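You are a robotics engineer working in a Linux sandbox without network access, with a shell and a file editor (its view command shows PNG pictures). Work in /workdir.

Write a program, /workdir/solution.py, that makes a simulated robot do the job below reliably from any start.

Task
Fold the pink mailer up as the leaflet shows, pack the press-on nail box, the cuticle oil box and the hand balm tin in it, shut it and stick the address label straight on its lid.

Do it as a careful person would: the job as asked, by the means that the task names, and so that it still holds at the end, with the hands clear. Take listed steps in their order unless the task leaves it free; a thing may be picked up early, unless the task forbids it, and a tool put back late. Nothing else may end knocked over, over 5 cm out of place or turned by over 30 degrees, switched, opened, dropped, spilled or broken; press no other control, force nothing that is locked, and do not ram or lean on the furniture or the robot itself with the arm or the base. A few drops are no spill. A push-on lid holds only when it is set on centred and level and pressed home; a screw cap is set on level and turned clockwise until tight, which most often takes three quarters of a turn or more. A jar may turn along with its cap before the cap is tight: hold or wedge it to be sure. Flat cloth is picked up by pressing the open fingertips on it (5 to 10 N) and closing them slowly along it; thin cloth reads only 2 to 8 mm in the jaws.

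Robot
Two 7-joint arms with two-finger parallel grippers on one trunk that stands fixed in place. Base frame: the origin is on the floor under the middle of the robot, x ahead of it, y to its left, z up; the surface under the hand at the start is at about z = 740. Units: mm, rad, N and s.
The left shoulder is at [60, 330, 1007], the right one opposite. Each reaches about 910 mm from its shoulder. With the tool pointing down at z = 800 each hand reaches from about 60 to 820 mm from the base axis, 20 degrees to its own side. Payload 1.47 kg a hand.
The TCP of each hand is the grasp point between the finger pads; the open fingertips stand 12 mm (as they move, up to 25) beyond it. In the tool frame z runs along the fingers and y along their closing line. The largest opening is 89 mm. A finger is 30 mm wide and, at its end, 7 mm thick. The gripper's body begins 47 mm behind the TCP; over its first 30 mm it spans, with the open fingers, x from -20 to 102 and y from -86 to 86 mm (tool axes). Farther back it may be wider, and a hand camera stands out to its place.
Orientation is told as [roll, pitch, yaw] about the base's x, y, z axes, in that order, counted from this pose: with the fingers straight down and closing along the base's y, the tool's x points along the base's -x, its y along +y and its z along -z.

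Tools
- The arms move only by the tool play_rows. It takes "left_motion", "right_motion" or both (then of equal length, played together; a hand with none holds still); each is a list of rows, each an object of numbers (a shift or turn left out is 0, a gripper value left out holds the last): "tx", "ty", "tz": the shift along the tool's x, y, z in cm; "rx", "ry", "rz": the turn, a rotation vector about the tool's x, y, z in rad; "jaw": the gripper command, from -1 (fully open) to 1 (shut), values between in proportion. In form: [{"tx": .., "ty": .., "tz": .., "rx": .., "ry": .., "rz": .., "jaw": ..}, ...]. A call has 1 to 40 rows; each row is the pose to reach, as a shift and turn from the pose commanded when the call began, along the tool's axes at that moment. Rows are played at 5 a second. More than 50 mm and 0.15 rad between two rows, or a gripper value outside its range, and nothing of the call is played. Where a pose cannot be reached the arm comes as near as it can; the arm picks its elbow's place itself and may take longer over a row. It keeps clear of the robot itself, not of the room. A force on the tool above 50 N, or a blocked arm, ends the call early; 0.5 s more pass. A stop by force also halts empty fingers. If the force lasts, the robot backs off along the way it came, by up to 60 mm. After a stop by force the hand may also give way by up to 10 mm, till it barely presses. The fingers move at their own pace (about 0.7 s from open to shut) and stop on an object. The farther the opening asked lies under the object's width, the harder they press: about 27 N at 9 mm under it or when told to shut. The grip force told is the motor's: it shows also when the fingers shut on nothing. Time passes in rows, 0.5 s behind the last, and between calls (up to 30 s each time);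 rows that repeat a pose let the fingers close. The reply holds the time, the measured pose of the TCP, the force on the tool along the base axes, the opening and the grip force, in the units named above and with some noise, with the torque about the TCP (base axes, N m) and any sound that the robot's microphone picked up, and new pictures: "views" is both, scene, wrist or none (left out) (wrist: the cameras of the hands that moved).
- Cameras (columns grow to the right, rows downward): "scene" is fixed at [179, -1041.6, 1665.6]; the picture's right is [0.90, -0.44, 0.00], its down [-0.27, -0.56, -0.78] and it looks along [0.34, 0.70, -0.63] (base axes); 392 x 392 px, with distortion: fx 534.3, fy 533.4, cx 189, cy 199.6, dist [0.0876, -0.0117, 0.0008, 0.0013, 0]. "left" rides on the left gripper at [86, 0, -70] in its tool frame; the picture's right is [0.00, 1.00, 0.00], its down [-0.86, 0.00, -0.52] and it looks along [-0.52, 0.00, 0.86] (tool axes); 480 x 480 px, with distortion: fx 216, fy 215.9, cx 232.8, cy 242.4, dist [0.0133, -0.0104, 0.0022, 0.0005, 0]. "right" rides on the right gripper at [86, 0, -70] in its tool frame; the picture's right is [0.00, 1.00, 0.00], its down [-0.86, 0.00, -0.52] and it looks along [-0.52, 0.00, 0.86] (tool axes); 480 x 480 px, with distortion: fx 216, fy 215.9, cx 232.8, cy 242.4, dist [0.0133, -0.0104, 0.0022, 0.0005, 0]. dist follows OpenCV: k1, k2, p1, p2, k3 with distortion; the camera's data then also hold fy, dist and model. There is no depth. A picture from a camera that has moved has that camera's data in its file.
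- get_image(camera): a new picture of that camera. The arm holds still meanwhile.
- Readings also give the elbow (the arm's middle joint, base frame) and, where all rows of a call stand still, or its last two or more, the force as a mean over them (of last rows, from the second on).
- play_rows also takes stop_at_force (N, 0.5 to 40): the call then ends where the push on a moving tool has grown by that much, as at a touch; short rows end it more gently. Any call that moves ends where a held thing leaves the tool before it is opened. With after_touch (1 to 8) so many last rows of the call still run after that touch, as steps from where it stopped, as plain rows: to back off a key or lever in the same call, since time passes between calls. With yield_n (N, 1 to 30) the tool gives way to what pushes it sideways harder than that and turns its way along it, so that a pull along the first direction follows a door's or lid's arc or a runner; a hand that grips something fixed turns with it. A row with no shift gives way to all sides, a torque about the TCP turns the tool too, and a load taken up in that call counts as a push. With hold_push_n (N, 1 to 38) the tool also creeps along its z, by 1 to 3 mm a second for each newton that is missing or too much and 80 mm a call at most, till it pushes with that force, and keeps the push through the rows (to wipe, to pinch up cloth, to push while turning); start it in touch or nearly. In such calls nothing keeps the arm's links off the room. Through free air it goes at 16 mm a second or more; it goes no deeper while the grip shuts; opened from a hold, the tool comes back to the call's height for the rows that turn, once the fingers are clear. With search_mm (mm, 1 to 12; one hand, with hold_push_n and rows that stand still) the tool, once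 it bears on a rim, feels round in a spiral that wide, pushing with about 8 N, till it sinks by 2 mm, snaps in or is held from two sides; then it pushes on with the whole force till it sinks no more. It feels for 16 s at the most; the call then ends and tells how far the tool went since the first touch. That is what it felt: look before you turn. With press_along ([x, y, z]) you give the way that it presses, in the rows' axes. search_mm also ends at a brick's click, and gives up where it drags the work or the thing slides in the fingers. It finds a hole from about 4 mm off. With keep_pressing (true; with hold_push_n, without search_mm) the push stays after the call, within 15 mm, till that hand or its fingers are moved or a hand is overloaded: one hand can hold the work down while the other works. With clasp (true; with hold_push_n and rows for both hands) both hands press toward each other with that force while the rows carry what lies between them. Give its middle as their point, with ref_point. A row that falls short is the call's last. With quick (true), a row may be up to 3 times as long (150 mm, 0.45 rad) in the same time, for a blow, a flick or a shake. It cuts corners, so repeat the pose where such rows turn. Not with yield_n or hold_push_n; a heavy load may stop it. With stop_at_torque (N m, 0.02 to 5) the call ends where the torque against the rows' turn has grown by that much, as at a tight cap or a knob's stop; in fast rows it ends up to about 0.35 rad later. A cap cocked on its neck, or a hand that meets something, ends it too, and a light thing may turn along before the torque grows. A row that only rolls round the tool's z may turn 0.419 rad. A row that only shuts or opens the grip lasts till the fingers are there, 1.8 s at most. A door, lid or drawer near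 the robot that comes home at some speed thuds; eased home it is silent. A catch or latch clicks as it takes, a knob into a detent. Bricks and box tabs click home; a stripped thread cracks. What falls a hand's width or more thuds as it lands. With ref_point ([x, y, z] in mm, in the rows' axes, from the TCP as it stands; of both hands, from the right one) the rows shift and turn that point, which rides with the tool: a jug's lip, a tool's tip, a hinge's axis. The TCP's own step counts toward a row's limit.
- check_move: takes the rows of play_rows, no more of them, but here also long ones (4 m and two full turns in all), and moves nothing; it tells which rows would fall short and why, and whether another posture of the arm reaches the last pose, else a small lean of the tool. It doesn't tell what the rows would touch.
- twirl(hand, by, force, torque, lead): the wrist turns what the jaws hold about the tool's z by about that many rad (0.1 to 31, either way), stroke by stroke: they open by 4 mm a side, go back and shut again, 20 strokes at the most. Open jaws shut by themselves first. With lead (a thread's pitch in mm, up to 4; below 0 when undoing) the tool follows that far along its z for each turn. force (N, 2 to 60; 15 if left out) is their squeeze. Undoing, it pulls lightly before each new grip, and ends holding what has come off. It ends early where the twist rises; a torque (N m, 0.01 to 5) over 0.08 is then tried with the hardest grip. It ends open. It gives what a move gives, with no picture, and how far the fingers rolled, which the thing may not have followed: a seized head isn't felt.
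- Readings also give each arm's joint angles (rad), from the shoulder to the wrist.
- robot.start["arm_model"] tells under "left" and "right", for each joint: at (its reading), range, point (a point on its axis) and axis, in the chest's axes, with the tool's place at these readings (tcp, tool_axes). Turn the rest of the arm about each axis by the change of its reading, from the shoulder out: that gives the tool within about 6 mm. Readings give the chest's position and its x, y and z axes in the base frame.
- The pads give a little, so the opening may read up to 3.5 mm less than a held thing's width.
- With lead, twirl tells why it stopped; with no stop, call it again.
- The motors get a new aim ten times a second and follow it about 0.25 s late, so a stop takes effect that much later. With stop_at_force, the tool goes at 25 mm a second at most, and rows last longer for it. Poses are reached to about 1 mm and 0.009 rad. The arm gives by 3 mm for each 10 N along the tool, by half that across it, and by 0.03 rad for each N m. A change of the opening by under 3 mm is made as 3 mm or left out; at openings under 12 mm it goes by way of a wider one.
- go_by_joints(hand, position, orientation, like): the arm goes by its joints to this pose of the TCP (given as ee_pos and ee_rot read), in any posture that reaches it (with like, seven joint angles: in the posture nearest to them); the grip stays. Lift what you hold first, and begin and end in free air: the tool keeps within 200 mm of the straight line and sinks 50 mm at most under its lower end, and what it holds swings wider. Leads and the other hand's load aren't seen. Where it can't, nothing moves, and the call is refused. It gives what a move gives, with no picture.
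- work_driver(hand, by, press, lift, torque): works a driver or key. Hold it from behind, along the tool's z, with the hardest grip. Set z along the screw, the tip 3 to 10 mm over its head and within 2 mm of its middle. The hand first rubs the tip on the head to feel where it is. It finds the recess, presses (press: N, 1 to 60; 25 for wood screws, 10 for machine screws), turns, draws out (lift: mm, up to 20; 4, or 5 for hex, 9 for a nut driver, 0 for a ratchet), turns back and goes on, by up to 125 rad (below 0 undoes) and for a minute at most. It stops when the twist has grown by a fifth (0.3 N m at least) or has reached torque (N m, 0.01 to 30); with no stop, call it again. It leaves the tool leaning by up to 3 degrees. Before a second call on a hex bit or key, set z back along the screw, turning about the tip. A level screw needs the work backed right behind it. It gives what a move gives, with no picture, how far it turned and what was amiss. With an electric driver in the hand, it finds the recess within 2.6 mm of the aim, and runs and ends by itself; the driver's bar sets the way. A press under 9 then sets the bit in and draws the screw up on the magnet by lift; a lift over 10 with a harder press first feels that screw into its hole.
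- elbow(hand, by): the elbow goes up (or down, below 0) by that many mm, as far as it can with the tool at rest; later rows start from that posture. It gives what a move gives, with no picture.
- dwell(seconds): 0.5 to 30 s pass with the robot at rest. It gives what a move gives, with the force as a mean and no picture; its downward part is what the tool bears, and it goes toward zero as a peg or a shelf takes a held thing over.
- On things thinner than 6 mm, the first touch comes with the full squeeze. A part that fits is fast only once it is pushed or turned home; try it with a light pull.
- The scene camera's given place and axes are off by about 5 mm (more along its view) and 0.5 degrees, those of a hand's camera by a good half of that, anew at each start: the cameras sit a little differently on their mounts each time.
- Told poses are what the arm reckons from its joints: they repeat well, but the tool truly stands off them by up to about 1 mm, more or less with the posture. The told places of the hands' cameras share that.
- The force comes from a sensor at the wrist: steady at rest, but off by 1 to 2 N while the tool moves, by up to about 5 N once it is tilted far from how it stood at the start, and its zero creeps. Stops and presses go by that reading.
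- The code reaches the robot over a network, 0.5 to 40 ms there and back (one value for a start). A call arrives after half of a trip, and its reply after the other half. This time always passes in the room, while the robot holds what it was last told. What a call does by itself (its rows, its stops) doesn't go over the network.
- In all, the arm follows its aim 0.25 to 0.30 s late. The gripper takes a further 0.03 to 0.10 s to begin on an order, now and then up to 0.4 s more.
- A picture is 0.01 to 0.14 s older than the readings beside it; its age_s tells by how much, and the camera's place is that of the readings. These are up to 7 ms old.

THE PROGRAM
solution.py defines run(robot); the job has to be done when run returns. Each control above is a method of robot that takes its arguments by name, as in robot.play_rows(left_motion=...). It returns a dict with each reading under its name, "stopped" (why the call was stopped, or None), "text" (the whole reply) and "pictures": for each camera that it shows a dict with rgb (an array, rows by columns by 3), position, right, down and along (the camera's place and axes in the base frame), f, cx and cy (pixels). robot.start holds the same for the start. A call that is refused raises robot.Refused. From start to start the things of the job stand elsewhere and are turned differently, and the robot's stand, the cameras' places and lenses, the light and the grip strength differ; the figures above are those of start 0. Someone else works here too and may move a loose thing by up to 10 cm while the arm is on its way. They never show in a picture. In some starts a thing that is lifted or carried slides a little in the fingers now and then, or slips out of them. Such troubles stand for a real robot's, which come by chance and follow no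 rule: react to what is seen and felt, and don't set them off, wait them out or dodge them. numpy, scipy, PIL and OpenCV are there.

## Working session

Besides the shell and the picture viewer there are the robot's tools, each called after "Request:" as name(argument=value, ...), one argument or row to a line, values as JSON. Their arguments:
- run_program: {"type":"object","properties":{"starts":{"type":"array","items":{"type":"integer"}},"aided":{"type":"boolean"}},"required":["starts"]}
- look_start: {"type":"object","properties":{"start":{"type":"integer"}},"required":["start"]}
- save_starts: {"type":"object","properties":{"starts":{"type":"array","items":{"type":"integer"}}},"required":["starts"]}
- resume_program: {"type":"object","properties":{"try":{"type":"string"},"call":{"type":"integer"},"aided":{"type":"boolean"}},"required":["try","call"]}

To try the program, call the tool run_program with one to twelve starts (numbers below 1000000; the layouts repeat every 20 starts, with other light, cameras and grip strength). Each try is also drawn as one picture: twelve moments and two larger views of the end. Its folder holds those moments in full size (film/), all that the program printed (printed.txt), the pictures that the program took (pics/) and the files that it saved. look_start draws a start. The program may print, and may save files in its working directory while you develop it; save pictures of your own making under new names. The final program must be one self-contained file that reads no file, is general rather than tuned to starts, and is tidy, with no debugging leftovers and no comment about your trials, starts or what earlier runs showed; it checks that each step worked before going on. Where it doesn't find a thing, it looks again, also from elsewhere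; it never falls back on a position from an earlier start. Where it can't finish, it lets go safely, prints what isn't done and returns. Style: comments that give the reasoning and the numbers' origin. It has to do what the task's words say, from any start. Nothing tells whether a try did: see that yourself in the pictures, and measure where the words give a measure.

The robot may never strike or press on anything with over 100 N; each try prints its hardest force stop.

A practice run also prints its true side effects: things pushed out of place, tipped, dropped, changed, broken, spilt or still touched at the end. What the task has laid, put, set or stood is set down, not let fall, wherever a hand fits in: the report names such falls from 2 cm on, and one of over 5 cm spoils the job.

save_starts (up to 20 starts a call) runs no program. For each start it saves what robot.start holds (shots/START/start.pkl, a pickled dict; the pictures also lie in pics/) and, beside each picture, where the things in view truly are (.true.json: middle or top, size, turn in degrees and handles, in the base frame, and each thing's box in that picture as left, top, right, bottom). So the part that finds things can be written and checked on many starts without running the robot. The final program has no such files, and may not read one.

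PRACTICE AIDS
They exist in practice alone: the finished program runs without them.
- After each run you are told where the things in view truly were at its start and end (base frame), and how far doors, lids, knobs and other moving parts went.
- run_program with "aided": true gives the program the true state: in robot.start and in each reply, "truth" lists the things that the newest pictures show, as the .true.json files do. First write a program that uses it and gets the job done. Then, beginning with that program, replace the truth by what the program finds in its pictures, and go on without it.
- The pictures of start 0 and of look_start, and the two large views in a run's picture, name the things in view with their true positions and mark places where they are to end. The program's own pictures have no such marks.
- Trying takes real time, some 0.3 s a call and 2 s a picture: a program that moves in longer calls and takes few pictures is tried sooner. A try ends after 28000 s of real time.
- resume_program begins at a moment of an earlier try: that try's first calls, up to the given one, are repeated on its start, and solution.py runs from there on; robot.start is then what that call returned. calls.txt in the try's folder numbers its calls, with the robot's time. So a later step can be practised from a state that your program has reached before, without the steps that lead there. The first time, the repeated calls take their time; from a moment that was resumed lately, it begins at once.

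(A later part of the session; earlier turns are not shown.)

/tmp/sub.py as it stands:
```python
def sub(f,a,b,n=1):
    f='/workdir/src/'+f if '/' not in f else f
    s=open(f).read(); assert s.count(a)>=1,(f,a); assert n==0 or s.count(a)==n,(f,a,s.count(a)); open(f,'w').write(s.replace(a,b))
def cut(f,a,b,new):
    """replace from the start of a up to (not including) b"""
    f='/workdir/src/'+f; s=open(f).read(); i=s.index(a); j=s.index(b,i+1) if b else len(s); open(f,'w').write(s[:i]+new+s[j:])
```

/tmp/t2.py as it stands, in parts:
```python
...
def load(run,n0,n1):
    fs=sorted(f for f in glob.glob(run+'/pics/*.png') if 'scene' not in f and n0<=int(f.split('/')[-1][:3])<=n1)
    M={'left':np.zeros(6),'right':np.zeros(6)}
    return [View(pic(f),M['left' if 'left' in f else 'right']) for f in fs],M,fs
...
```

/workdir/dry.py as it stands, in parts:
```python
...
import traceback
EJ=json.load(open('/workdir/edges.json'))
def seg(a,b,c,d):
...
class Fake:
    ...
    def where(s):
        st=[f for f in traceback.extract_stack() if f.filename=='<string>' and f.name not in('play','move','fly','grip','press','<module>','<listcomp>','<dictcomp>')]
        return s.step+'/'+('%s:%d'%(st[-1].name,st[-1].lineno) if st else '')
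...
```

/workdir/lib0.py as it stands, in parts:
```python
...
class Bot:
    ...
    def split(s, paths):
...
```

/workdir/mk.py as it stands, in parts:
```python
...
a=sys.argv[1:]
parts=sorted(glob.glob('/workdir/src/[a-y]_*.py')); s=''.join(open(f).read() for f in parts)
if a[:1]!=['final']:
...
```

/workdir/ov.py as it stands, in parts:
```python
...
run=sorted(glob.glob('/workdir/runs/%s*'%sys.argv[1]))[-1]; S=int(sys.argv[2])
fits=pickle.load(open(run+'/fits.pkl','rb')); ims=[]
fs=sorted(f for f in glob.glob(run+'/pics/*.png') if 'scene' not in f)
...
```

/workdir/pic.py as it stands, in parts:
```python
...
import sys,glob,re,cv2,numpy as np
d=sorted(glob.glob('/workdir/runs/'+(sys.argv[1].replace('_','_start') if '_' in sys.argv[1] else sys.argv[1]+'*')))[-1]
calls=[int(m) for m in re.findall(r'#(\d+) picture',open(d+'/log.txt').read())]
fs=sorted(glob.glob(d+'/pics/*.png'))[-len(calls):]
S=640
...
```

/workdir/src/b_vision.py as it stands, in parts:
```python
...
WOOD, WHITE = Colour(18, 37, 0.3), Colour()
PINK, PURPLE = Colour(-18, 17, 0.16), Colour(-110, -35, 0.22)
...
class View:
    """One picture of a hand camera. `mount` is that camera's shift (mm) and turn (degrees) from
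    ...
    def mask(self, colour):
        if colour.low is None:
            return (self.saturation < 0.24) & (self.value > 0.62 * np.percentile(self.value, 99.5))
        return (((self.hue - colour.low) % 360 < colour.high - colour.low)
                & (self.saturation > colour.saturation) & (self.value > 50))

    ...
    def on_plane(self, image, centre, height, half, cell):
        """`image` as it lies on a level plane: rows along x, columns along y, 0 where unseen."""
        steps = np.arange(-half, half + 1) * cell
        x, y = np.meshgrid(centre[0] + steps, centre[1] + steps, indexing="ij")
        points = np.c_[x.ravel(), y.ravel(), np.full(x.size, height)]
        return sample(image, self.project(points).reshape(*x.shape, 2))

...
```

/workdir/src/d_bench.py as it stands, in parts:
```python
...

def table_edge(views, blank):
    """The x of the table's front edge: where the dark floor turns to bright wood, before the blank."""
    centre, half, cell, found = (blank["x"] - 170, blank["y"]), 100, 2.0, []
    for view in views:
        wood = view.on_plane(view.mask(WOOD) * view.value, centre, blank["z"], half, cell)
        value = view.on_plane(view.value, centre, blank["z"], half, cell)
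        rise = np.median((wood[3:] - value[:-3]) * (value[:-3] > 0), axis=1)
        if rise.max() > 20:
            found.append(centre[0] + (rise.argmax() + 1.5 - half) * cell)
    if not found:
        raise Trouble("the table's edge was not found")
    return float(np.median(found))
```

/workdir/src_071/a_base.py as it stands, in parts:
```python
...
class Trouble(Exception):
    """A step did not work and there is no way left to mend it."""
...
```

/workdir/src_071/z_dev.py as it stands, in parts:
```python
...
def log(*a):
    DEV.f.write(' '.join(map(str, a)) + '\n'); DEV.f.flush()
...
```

View /workdir/v/a.png

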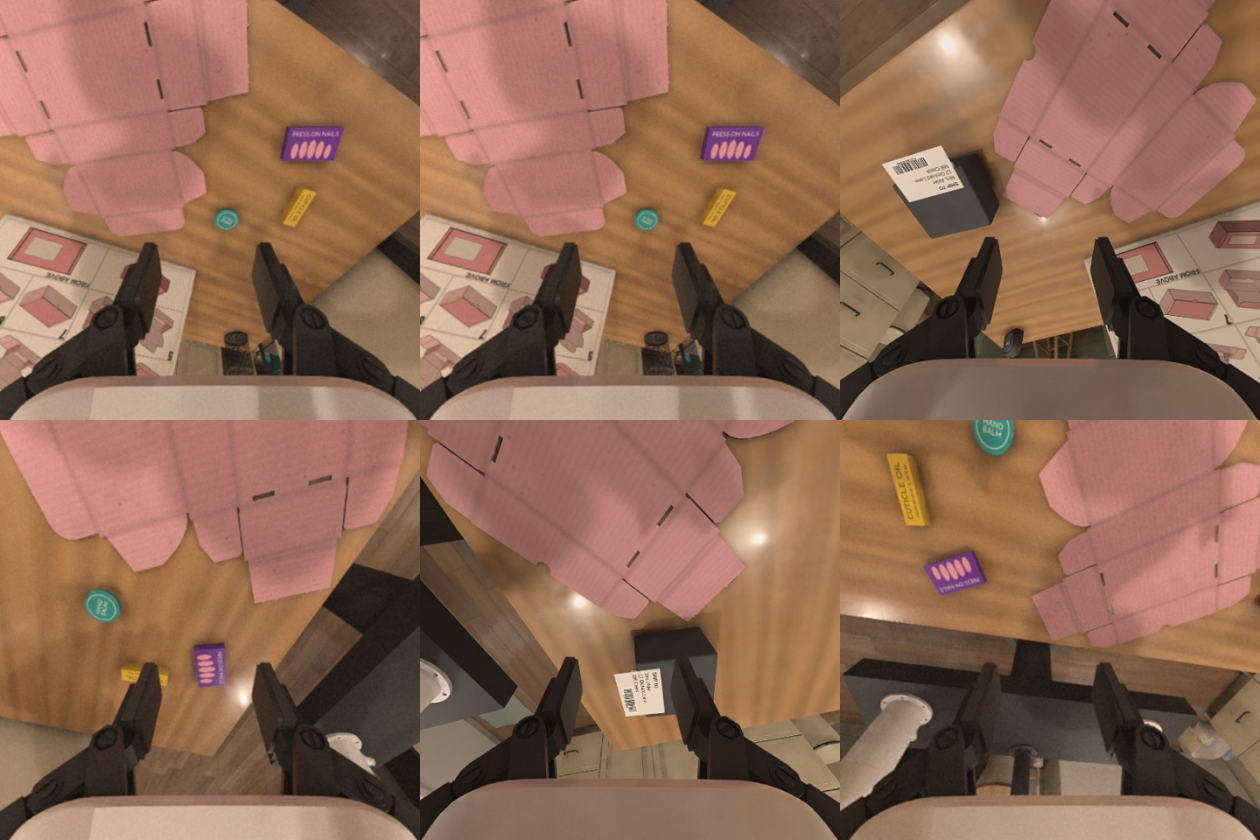

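```bash
cd /workdir && python3 - <<'EOF'
exec(open('/tmp/sub.py').read())
cut('d_bench.py','def table_edge(',None,'''def table_edge(views, blank):
    """The x of the table's front edge: where, before the blank, the dull floor turns to strongly
    coloured wood. Edges down on the floor shift from view to view, so only this one adds up."""
    centre, half, cell, rise = (blank["x"] - 170, blank["y"]), 100, 2.0, 0
    for view in views:
        wood, colour, pink = (view.on_plane(image, centre, blank["z"], half, cell)
                              for image in (view.mask(WOOD), np.abs(view.chroma), view.mask(PINK)))
        step = (colour[3:] - colour[:-3]) / np.maximum(colour[3:], 30)
        rise += ((step > 0.25) & (wood[3:] > 0.9) & (colour[:-3] > 0) & (pink[:-3] < 0.5)).sum(1) * cell
    best = rise.argmax()
    near = np.abs(np.arange(len(rise)) - best) < 5
    if rise[best] < max(500, 1.5 * rise[~near].max()):
        raise Trouble("the table's edge was not found")
    return float(centre[0] + (np.average(np.flatnonzero(near), weights=rise[near]) + 1.5 - half) * cell)
''')
EOF
cat > t_edge.py <<'EOF'
import sys,glob,re,json,pickle
src=''.join(open(f).read() for f in sorted(glob.glob('/workdir/src/[a-y]_*.py')))
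exec(src.replace('    best = rise.argmax()\n','    best = rise.argmax(); globals()["RISE"] = rise\n'))
EJ=json.load(open('/workdir/edges.json'))
for d in sorted(glob.glob('/workdir/runs/06[5-9]*')+glob.glob('/workdir/runs/07*')+glob.glob('/workdir/runs/08*')):
    try: log=open(d+'/log.txt').read()
    except OSError: continue
    if '==== STEP 0' not in log or d<'/workdir/runs/'+sys.argv[1]: continue
    n,_,m,vs=pickle.load(open(d+'/fits.pkl','rb'))[0]
    fs=[f for f in sorted(glob.glob(d+'/pics/*.png')) if '/000_' not in f][:10]; views=[]
    for f,(pos,mount) in zip(fs,vs):
        cam=json.load(open(f[:-4]+'.json')); cam['rgb']=cv2.imread(f)[...,::-1]; views.append(View(cam,mount))
    try: e=table_edge(views,m)
    except Trouble: e=np.nan
    b=RISE.argmax(); o=np.where(abs(np.arange(len(RISE))-b)<5,0,RISE)
    print('%s %.1f(%d) %d/%d'%(d[14:].replace('start',''),e,EJ[str(int(d.split('start')[1])%20)],RISE[b],o.max()),end=' | ')
EOF
python3 t_edge.py 065
```

```text
065_1 430.5(425) 2782/648 | 065_16 331.9(330) 2492/1006 | 065_19 330.8(327) 2470/756 | 065_3 381.4(383) 2428/832 | 066_21 430.4(425) 2770/950 | 066_23 380.1(383) 2378/818 | 066_24 381.0(377) 2320/886 | 066_27 331.5(330) 2114/762 | 066_30 431.1(429) 2970/864 | 066_33 381.6(380) 2764/742 | 066_36 331.6(330) 2336/710 | 066_39 331.7(327) 2072/840 | 067_21 430.5(425) 2676/958 | 067_23 379.9(383) 2358/780 | 067_30 430.9(429) 2960/886 | 067_33 381.6(380) 2774/770 | 067_36 331.4(330) 2316/680 | 067_39 331.7(327) 2082/876 | 068_21 430.6(425) 2702/932 | 068_22 332.9(328) 2362/1012 | 068_23 379.9(383) 2384/774 | 068_25 380.3(378) 2304/592 | 068_28 331.5(333) 2016/914 | 068_30 431.0(429) 2964/898 | 068_33 381.8(380) 2726/710 | 068_36 331.4(330) 2334/720 | 071_40 381.3(381) 2666/686 | 071_41 430.7(425) 2682/810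 | 071_44 380.9(377) 2494/968 | 071_45 379.1(378) 2560/924 | 071_46 380.2(380) 2344/828 | 071_47 330.9(330) 2420/752 | 071_49 382.1(377) 1862/300 | 071_56 331.5(330) 2404/544 | 073_40 381.2(381) 2670/674 | 073_47 330.9(330) 2438/812 | 073_49 382.1(377) 1874/296 | 073_50 430.9(429) 2652/700 | 073_51 381.2(375) 2634/596 | 073_52 330.6(327) 2326/1022 | 073_54 380.9(376) 2376/850 | 073_55 380.2(378) 2394/726 | 073_57 382.6(380) 2584/416 | 073_58 330.8(334) 2148/862 | 073_59 331.8(327) 2056/934 | 
```

```bash
cd /workdir && ls && wc -l src/*.py && cat src/g_shut.py
```

```text
cam.py
crop.py
dev.py
dry.py
dry.sh
drysum.py
dv.py
edges.json
edges.py
exp.py
f.sh
geo.py
goods_in.py
jm.py
kin.py
lc.py
lg.sh
lib0.py
m_exp.py
m_exp_full.py
m_fw.py
m_label_exp.py
m_survey.py
mk.py
mont.py
ov.py
pic.py
pics
pr.sh
runs
shots
side2d.py
solution.py
src
src_071
start0
sub_helpers.py
t_edge.py
truth.py
v
x_cal.py
zoom.py
  284 src/a_base.py
  213 src/b_vision.py
   93 src/c_models.py
  171 src/d_bench.py
  373 src/e_fold.py
  141 src/f_pack.py
  171 src/g_shut.py
  125 src/h_label.py
   39 src/y_main.py
   79 src/z_dev.py
 1689 total


# ---------------------------------------------------------------- shutting

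LID_LENGTH = LID_V - BACK_V


def slanted(side):
    """Fingers pointing in and down from that side, closing across the standing lid."""
    return aim((-side, 0, -1), side * X)


def wing_sweep(side, wing):
    """Shut fingers behind a wing of the standing lid, 32 mm from its crease."""
    c, s = cos_sin(wing)
    return against(vec(side * (WING_U + 32 * c), LID_AT[1] - 32 * s, 128), vec(side * s, c, 0), slanted(side))


def wing_pinch(side, wing):
    """Open jaws with one finger on the wing and the other behind the lid, ready to squeeze."""
    c, s = cos_sin(wing)
    turn = rot(Z, side * np.interp(wing, (100, 150), (25, 0)))
    R, across, normal = turn @ slanted(side), turn @ Y, vec(side * s, c, 0)
    front = vec(side * (WING_U + 26 * c), LID_AT[1] - 26 * s, 122) + normal * (MID + 15 * abs(R[:, 0] @ normal))
    gap = (LID_AT[1] + np.interp(wing, (100, 150), (18, 4)) - front[1]) / across[1]
    return tips_at(front + across * gap / 2, R, gap)


def flap_sweep(side, flap):
    """Shut fingers behind the tuck flap of the standing lid, 34 mm from its crease."""
    c, s = cos_sin(flap)
    point = LID_AT + vec(side * 10, 0.5 - 34 * s, LID_LENGTH + 34 * c)
    return against(point, vec(0, c, s), aim(-Z, side * X))


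def closing_side(bench):
    """The hand on whose side the mailer stands has the reach to work over its middle."""
    return LEFT if bench.mailer["y"] > 0 else RIGHT


def hold_lid(bench, side, u, w):
    arms, hold = bench.arms, bench.box(tips_at((side * u, LID_AT[1], w), slanted(side), 0))
    arms.fly({side: hold.backed(90).opened(40)})
    arms.move(side, hold.opened(40))
    arms.grip(side, 0)
    if not holds(arms, side):
        raise Trouble("the lid could not be gripped")


def release_lid(bench, side):
    bench.arms.grip(side, 30, rows=4)
    bench.arms.move(side, bench.arms.at[side].backed(90))


def fold_flap(bench):
    """Sweep the tuck flap round to 160 degrees, which leaves it at 78: still springy enough to hold
    the lid shut against the front wall. The other hand holds the lid under the flap's way."""
    arms, box, side = bench.arms, bench.box, closing_side(bench)
    hold_lid(bench, -side, 74, 112)
    path = [box(flap_sweep(side, a)) for a in (-20, *range(-10, 161, 10), 160, *range(140, 39, -20))]
    arms.move(side, arms.at[side].raised(90))
    arms.fly({side: path[0].raised(50)})
    arms.move(side, *path, path[-1].raised(30), path[-1].shifted(box.way(side * 150, 30, 60)))
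    bench.mailer["flap"] = 78.0
    release_lid(bench, -side)


def fold_wing(bench, side):
    """Sweep a wing round, and then squeeze it flat on the lid and keep it so."""
    arms, box = bench.arms, bench.box
    sweep = [box(wing_sweep(side, a)) for a in (-25, *range(-10, 150, 12), 150, 150, *range(130, 59, -20))]
    for attempt in range(3):
        if not bench.mailer["wing", side]:
            arms.fly({side: sweep[0].shifted(box.way(side * 60, 0, 60))})
            arms.move(side, *sweep, sweep[-1].shifted(box.way(side * 50, 0, 50)))
        arms.fly({side: box(wing_pinch(side, 65)).backed(70)})
        arms.move(side, *[box(wing_pinch(side, a)) for a in (65, *range(72, 161, 8))],
                  *[box(tips_at((side * (WING_U - 24), LID_AT[1] - 2, 122), slanted(side), 0))] * 5)
        bench.mailer["wing", side] = 100.0 * holds(arms, side, (5, 12))
        if bench.mailer["wing", side]:
            return
        release_lid(bench, side)
    raise Trouble("the lid's wing could not be squeezed flat")


def crease_lid(bench):
    """Fold the tuck flap and both wings far enough to stay inside the walls. The mailer is light, so
    one hand always holds the lid; for a wing as far in as the fingers go, or the twist would pry them
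    open. The right wing, squeezed for longer because it is the second hold, stays at 103 degrees and
    the left one at 92."""
    arms, side = bench.arms, closing_side(bench)
    if bench.mailer["lid"] > 60:
        return
    bench.hover(-side, 270)
    bench.inspect(side, 270, {"back": 2, "lid": 4})
    if not bench.mailer["flap"]:
        fold_flap(bench)
    if not bench.mailer["wing", RIGHT]:
        hold_lid(bench, LEFT, 62, 126)
    fold_wing(bench, RIGHT)
    release_lid(bench, LEFT)
    fold_wing(bench, LEFT)
    release = {s: [bench.box(wing_pinch(s, a)) for a in range(160, 79, -20)] for s in NAME}
    arms.play({s: path + [path[-1].backed(70)] for s, path in release.items()})


def cage(side, lid, flap, out):
    """Jaws over the crease between lid and tuck flap, with the lid `lid` degrees short of shut: the
    rear fingertip is on the lid, the front one on the flap, `out` from the crease."""
    c, s = cos_sin(lid)
    crease, normal = vec(side * 10, 59.5 - LID_LENGTH * c, LID_AT[2] + LID_LENGTH * s), vec(0, s, c)
    tilt = rot(X, -0.7 * max(0, lid - flap / 2))
    c, s = cos_sin(lid - flap)
    front = crease + vec(0, -c, s) * out + vec(0, s, c) * MID
    gap = (MID - (front - crease) @ normal) / (tilt @ Y @ normal)
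    return tips_at(front + tilt @ Y * gap / 2, aim(tilt @ -Z, side * X), gap)


def lid_push(side, lid):
    """The rear fingertip on the lid near its front edge, the front one clear of the front wall."""
    c, s = cos_sin(lid)
    front = 59.5 - LID_LENGTH * c - 14
    rear = 59.5 - (LID_LENGTH - 50) * c + MID * s
    w = LID_AT[2] + (LID_LENGTH - 50) * s + MID * c
    return tips_at((side * 10, (front + rear) / 2, w), aim(-Z, side * X), rear - front)


# How far the lid is short of shut, the flap's fold, and the front finger's place on the flap. The
# flap is bent in past square just while its end passes the front wall.
CLOSING = [(86, 72, 30), (70, 80, 32), (50, 90, 30), (35, 102, 28), (24, 106, 24), (17, 102, 19)]


def lid_is_home(bench, side):
    """Press the lid down near its front edge and let it up slowly: let go at once, it would spring
    out. Pictures from above can't tell its last few degrees, but the height of a light touch does."""
    arms, box = bench.arms, bench.box
    over = box(tips_at((side * 10, -35, TRAY_HEIGHT + 12), aim(-Z, side * X), 0))
    arms.move(side, arms.at[side].raised(20), *[over.raised(15)] * 3, over)
    for newtons in (8, 18):
        arms.press(side, newtons)
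        arms.move(side, arms.at[side].raised(12), step=1.5)
        arms.move(side, over.raised(-15), stop_at_force=1.5)
        ajar = arms.measured(side).p[2] - over.raised(-12).p[2]
        if ajar < 5:
            break
    arms.move(side, arms.at[side].raised(6), step=1.5)
    arms.move(side, arms.at[side].raised(60))
    return ajar < 5


def shut_lid(bench):
    arms, side = bench.arms, closing_side(bench)
    bench.hover(-side, 270)
    bench.inspect(side, 270, {"back": 2, "lid": 6, "flap": 8, ("wing", LEFT): 8, ("wing", RIGHT): 8})
    if bench.mailer["lid"] < 60:
        box = bench.box
        over = box(cage(side, max(180 - bench.mailer["back"] - bench.mailer["lid"], 86), 66, 30))
        over = over.opened(over.gap + 16)
        arms.move(side, arms.at[side].raised(50))
        arms.fly({side: arms.eased(side, over.raised(45))})
        path = [box(cage(side, *key)) for key in (CLOSING[0], *between(CLOSING, 4))]
        arms.move(side, over, *path)
        arms.move(side, *[box(lid_push(side, a)) for a in (14, 11, 8, 6, 4, 2, 1, 0, -1, -2, -3)], stop_at_force=15)
        if arms.measured(side).p[2] > box(lid_push(side, 5)).p[2]:
            # Lifted straight, the jaws would take the mailer with them.
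            arms.move(side, *[pose.opened(OPEN) for pose in path[::-2]], over.raised(30).opened(OPEN))
            raise Trouble("the lid stood on a wall")
        arms.move(side, arms.at[side].raised(15), step=5)
        bench.mailer.update({"lid": 90.0, "flap": 90.0, ("wing", LEFT): 90.0, ("wing", RIGHT): 90.0})
    if not lid_is_home(bench, side):
        raise Trouble("the lid did not stay shut")
```

```bash
cd /workdir && cat src/a_base.py && cat src/y_main.py && cat mk.py
```

```text
import re
from contextlib import suppress
from typing import NamedTuple, Optional

import cv2
import numpy as np
from scipy.spatial.transform import Rotation

X, Y, Z = np.eye(3)
LEFT, RIGHT = -1, 1                      # a side is also the sign of u on that side of the mailer
NAME = {LEFT: "left", RIGHT: "right"}


class Trouble(Exception):
    """A step did not work and there is no way left to mend it."""


class Slipped(Trouble):
    """What was being carried has left the fingers."""

    def __init__(self):
        super().__init__("the thing in the hand slipped out")


# ---------------------------------------------------------------- geometry

def vec(*parts):
    return np.array(parts, float)


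def unit(v):
    return np.asarray(v, float) / np.linalg.norm(v)


def cos_sin(deg):
    return np.cos(np.radians(deg)), np.sin(np.radians(deg))


def rot(axis, deg):
    return cv2.Rodrigues(unit(axis) * np.radians(deg))[0]


def rotvec(R):
    return Rotation.from_matrix(R).as_rotvec()


def aim(along, camera_side):
    """Tool axes with the fingers pointing `along` and the camera towards `camera_side`."""
    z = unit(along)
    x = unit(camera_side - z * (z @ camera_side))
    return np.c_[x, np.cross(z, x), z]


DOWN = aim(-Z, -X)                       # the orientation that the robot calls [0, 0, 0]
OPEN = 89.0
WRIST = 247.0                            # from the TCP back to the wrist
REACH = 340.0, 680.0                     # from the shoulder to the wrist, with a margin to both ends


def upright(side, yaw):
    """Fingers down, with the camera towards the robot (0), the other hand (90) or outwards (270)."""
    return rot(Z, -side * yaw) @ DOWN


def tip_length(gap):
    """How far the fingertips stand beyond the TCP: they swing on 58.8 mm links, 25 at the most."""
    return 25.0 - 58.8 + np.sqrt(58.8 ** 2 - (gap / 2 - 8) ** 2)


class Pose(NamedTuple):
    """A pose of the TCP and the opening to ask for (None leaves the fingers alone)."""
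    p: np.ndarray
    R: np.ndarray
    gap: Optional[float] = None

    def shifted(self, by):
        return self._replace(p=self.p + by)

    def raised(self, mm):
        return self.shifted(Z * mm)

    def backed(self, mm):
        return self.shifted(-self.R[:, 2] * mm)

    def opened(self, gap):
        return self._replace(gap=gap)

    def turned(self, axis, point, deg):
        R = rot(axis, deg)
        return Pose(point + R @ (self.p - point), R @ self.R, self.gap)


def tips_at(point, R, gap):
    """The pose that puts the middle between the fingertips at `point`."""
    return Pose(np.asarray(point, float) - R[:, 2] * tip_length(gap), R, gap)


class Frame:
    """A level frame: origin and turn about the vertical. Calling it maps a pose to the base."""

    def __init__(self, origin, yaw):
        self.origin, self.yaw, self.R = np.asarray(origin, float), float(yaw), rot(Z, yaw)

    def __call__(self, pose):
        return Pose(self.origin + self.R @ pose.p, self.R @ pose.R, pose.gap)

    def local(self, pose):
        return Pose(self.R.T @ (pose.p - self.origin), self.R.T @ pose.R, pose.gap)

    def point(self, *uvw):
        return self.origin + self.R @ vec(*uvw)

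    def way(self, *uvw):
        return self.R @ vec(*uvw)


def between(keys, steps):
    """The rows of `keys` with `steps` equal steps from each to the next, without the first."""
    keys = np.array(keys, float)
    return [a + (b - a) * (i + 1) / steps for a, b in zip(keys, keys[1:]) for i in range(steps)]


# ---------------------------------------------------------------- the arms

class Arms:
    """Both arms, driven by absolute poses. Paths and goals are dicts keyed by side."""

    ROW_MM, ROW_RAD = 48.0, 0.145        # just inside what play_rows allows between two rows

    def __init__(self, robot):
        self.robot, self.reply, self.heard, self.carrying = robot, robot.start, "", None
        self.at = {side: self.measured(side) for side in NAME}
        chest, axes = vec(*robot.start["chest position"]), np.array(robot.start["chest axes"])
        self.shoulder = {side: chest + robot.start["arm_model"][NAME[side]]["point"][1] @ axes for side in NAME}

    def reading(self, side, what):
        return np.array(self.reply[f"{NAME[side]}_{what}"], float)

    def measured(self, side):
        R = Rotation.from_euler("xyz", self.reading(side, "ee_rot")).as_matrix() @ DOWN
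        return Pose(self.reading(side, "ee_pos"), R)

    def gap(self, side):
        return float(self.reading(side, "grip_width"))

    def take(self, reply):
        self.reply = reply
        self.heard += " ".join(line for line in reply["text"].split("\n") if "heard" in line)

    def rows(self, side, poses):
        start, rows = self.at[side], []
        for pose in poses:
            numbers = np.r_[start.R.T @ (pose.p - start.p) / 10, rotvec(start.R.T @ pose.R)]
            rows.append(dict(zip(("tx", "ty", "tz", "rx", "ry", "rz"), map(float, numbers))))
            if pose.gap is not None:
                rows[-1]["jaw"] = float(np.clip(1 - 2 * pose.gap / OPEN, -1, 1))
        return rows

    def subdivided(self, paths, mm, rad):
        out = {side: [self.at[side]] for side in paths}
        for goals in zip(*paths.values()):
            legs = [(out[side], out[side][-1], goal, rotvec(out[side][-1].R.T @ goal.R))
                    for side, goal in zip(paths, goals)]
            n = max(max(np.linalg.norm(b.p - a.p) / mm, np.linalg.norm(turn) / rad, 1)
                    for _, a, b, turn in legs)
            n = int(np.ceil(n))
            for path, a, b, turn in legs:
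                path += [Pose(a.p + (b.p - a.p) * t, a.R @ cv2.Rodrigues(turn * t)[0], b.gap)
                         for t in np.arange(1, n + 1) / n]
        return {side: path[1:] for side, path in out.items()}

    def play(self, paths, step=ROW_MM, **options):
        """Follow the paths. Returns True if a touch (stop_at_force) ended them early."""
        paths = self.subdivided(paths, step, self.ROW_RAD)
        while paths:
            part = {side: path[:40] for side, path in paths.items()}
            motions = {f"{NAME[side]}_motion": self.rows(side, path) for side, path in part.items()}
            self.take(self.robot.play_rows(**motions, **options))
            stopped, text = self.reply["stopped"], self.reply["text"]
            short = re.search(r"row (\d+): [^)]*short by ([\d.]+) mm", text)
            for side, path in part.items():
                lost = stopped or short or "hold_push_n" in options
                self.at[side] = self.measured(side) if lost else path[-1].opened(None)
            for side in NAME:
                # A hand that gave way or crept has a new aim; once it is free, that is where it is.
                free = np.linalg.norm(self.reading(side, "force")) < 3
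                if free and np.linalg.norm(self.measured(side).p - self.at[side].p) > 2.5:
                    self.at[side] = self.measured(side)
            done = 40
            if stopped and "held thing left" in stopped and self.carrying:
                raise Slipped()
            elif stopped and "held thing left" in stopped:
                # Card that springs off a finger also counts as a thing leaving the hand.
                done = int(re.search(r"stopped in row (\d+)", text).group(1)) - 1
            elif stopped and "stop_at_force" in options:
                return True
            elif stopped:
                raise Trouble(f"a move was stopped: {stopped}")
            elif short and float(short.group(2)) > 15:
                raise Trouble("a pose was out of reach")
            elif short:
                done = int(short.group(1))               # a row that falls short ends the call
            paths = {side: path[done:] for side, path in paths.items() if path[done:]}
            paths = paths and self.subdivided(paths, self.ROW_MM, self.ROW_RAD)
        return False

    def move(self, side, *poses, **options):
        return self.play({side: poses}, **options)

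    def grip(self, side, gap, rows=5):
        """Work the fingers in place and tell the opening at which they end."""
        self.move(side, *[self.at[side].opened(gap)] * rows)
        return self.gap(side)

    @staticmethod
    def lean_and_yaw(R, near):
        """Split an orientation into a lean from the vertical and the yaw nearest to `near`."""
        axis = np.cross(-Z, R[:, 2])
        lean = axis / max(np.linalg.norm(axis), 1e-9) * np.arctan2(np.linalg.norm(axis), -R[2, 2])
        level = cv2.Rodrigues(-lean)[0] @ R @ DOWN.T
        return lean, near + (np.degrees(np.arctan2(level[1, 0], level[0, 0])) - near + 180) % 360 - 180

    def fly(self, goals):
        """Go straight through free air, turning the way round that keeps the wrist off its stop.
        The last joint is at its middle with the camera pointing away from the shoulder, which over
        the table is a yaw of about 150 degrees for the left hand and -150 for the right."""
        ends = {}
        for side, goal in goals.items():
            ends[side] = (self.at[side], *self.lean_and_yaw(self.at[side].R, -side * self.yaw(side)),
                          goal, *self.lean_and_yaw(goal.R, -side * 150))
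        n = max(max(np.linalg.norm(b.p - a.p) / 45, 1,
                    np.hypot(np.linalg.norm(lean1 - lean0), np.radians(yaw1 - yaw0)) / 0.135)
                for a, lean0, yaw0, b, lean1, yaw1 in ends.values())
        n = int(np.ceil(n))
        self.play({side: [Pose(a.p + (b.p - a.p) * t,
                               cv2.Rodrigues(lean0 + (lean1 - lean0) * t)[0]
                               @ rot(Z, yaw0 + (yaw1 - yaw0) * t) @ DOWN, b.gap)
                          for t in np.arange(1, n + 1) / n]
                   for side, (a, lean0, yaw0, b, lean1, yaw1) in ends.items()})

    def yaw(self, side):
        """The hand's yaw, counted as in `upright`."""
        wrist = np.degrees(self.reading(side, "joint angles")[6])
        return -side * self.lean_and_yaw(self.at[side].R, -side * (150 + wrist))[1]

    def in_order(self, side, spread):
        """Rows drag the upper arm round, in the end against its stops. The elbow belongs over the line
        to the hand, or `spread` 35 degrees outwards, which the wrist needs to lean out with its camera
        towards the robot."""
        angles = np.degrees(self.reading(side, "joint angles"))
        return abs(angles[2] - 90 * spread) < 30 and (angles[1] > 25 or not spread)

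    def turn(self, side, yaw, spread=False):
        """Turn the upright hand in free air, and put the arm in order."""
        p = self.at[side].p
        inwards = side * np.degrees(np.arctan2(*(p - self.shoulder[side])[1::-1]))
        like = vec(inwards, 0, 0, np.degrees(self.reading(side, "joint angles")[3]), 0, 65, inwards + yaw - 180)
        like += spread * vec(-90, 35, 95, 0, -35, 7, 15)
        if not self.in_order(side, spread) or abs(self.yaw(side) - yaw) > 90:
            with suppress(self.robot.Refused):
                self.take(self.robot.go_by_joints(hand=NAME[side], position=p.tolist(), like=np.radians(like).tolist(),
                                                  orientation=[0.0, 0.0, float(np.radians(-side * yaw))]))
                self.at[side] = self.measured(side) if self.reply["stopped"] else Pose(p, upright(side, yaw))
        if abs(self.yaw(side) - yaw) > 1:
            self.fly({side: Pose(p, upright(side, yaw))})

    def eased(self, side, pose):
        """The pose, leant about its fingertips if the arm would be stretched or folded up."""
        to_wrist = pose.backed(WRIST).p - self.shoulder[side]
        excess = np.linalg.norm(to_wrist) - np.clip(np.linalg.norm(to_wrist), *REACH)
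        return pose.turned(np.cross(to_wrist, Z), pose.backed(-tip_length(pose.gap)).p,
                           max(np.degrees(excess / WRIST), -14))

    def press(self, side, newtons, keep=False):
        """Creep straight down until the hand pushes with that force."""
        along = [float(c) for c in self.at[side].R.T @ -Z]
        self.take(self.robot.play_rows(**{f"{NAME[side]}_motion": [{}] * 6}, hold_push_n=newtons,
                                       press_along=along, keep_pressing=keep))
        self.at[side] = self.measured(side)

    def ease(self, side):
        """Give way until the load is gone: the arm yields 0.3 mm/N along the tool, half that across."""
        R = self.at[side].R
        self.move(side, self.at[side].shifted(R @ (R.T @ self.reading(side, "force") * (0.15, 0.15, 0.3))))


# ---------------------------------------------------------------- the job

# Each step, and how many steps to go back if it goes wrong: a lid that won't go in points to flaps
# that aren't folded enough.
STEPS = [("find the things", Bench.survey, 0),
         ("raise the front wall", raise_front_wall, 0),
         ("raise the back wall", crease_back_wall, 0),
         ("fold the left ears in", fold_left_ears, 0),
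         ("fold the right ears in", fold_right_ears, 0),
         ("roll the left side wall", roll_left_side, 0),
         ("roll the right side wall", roll_right_side, 0),
         ("set the tray in place", place_tray, 0),
         ("pack the goods", pack_goods, 0),
         ("fold the lid's flaps", crease_lid, 0),
         ("shut the lid", shut_lid, 1),
         ("lay the label on", lay_label, 0),
         ("press the label down", rub_label, 0)]


def run(robot):
    bench, number, failures = Bench(robot), 0, [0] * len(STEPS)
    unsure = False
    while number < len(STEPS) and max(failures) < 3:
        name, step, back = STEPS[number]
        try:
            if unsure:
                bench.see_afresh()
            step(bench)
            number, unsure = number + 1, False
        except (Trouble, robot.Refused) as trouble:
            print(f"Could not {name}: {trouble}.")
            failures[number] += 1
            bench.clear_hands()
            number, unsure = number - back * (not unsure), number > 0
    bench.clear_hands()
    if number < len(STEPS):
        print(f"Not done: {', '.join(name for name, _, _ in STEPS[number:])}.")
import sys,glob,pickle
# mk.py [final] | [last=N] [try step]
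a=sys.argv[1:]
parts=sorted(glob.glob('/workdir/src/[a-y]_*.py')); s=''.join(open(f).read() for f in parts)
if a[:1]!=['final']:
    d=open('/workdir/src/z_dev.py').read()
    for x in [x for x in a if x.startswith('last=')]: d=d.replace('LAST = None','LAST = '+x[5:]); a.remove(x)
    if 'exp' in a: a.remove('exp'); d=d.replace('_run = run\n',open('/workdir/exp.py').read()+'_run = run\n')
    if a:
        run=sorted(glob.glob('/workdir/runs/%s*'%a[0]))[-1]; st=pickle.load(open(run+'/states.pkl','rb'))[int(a[1])]
        d=d.replace('#RESUME','RESUME = %r'%st); print(run,'call',pickle.loads(st)[1])
    s+=d
open('/workdir/solution.py','w').write(s); compile(s,'s','exec')
```

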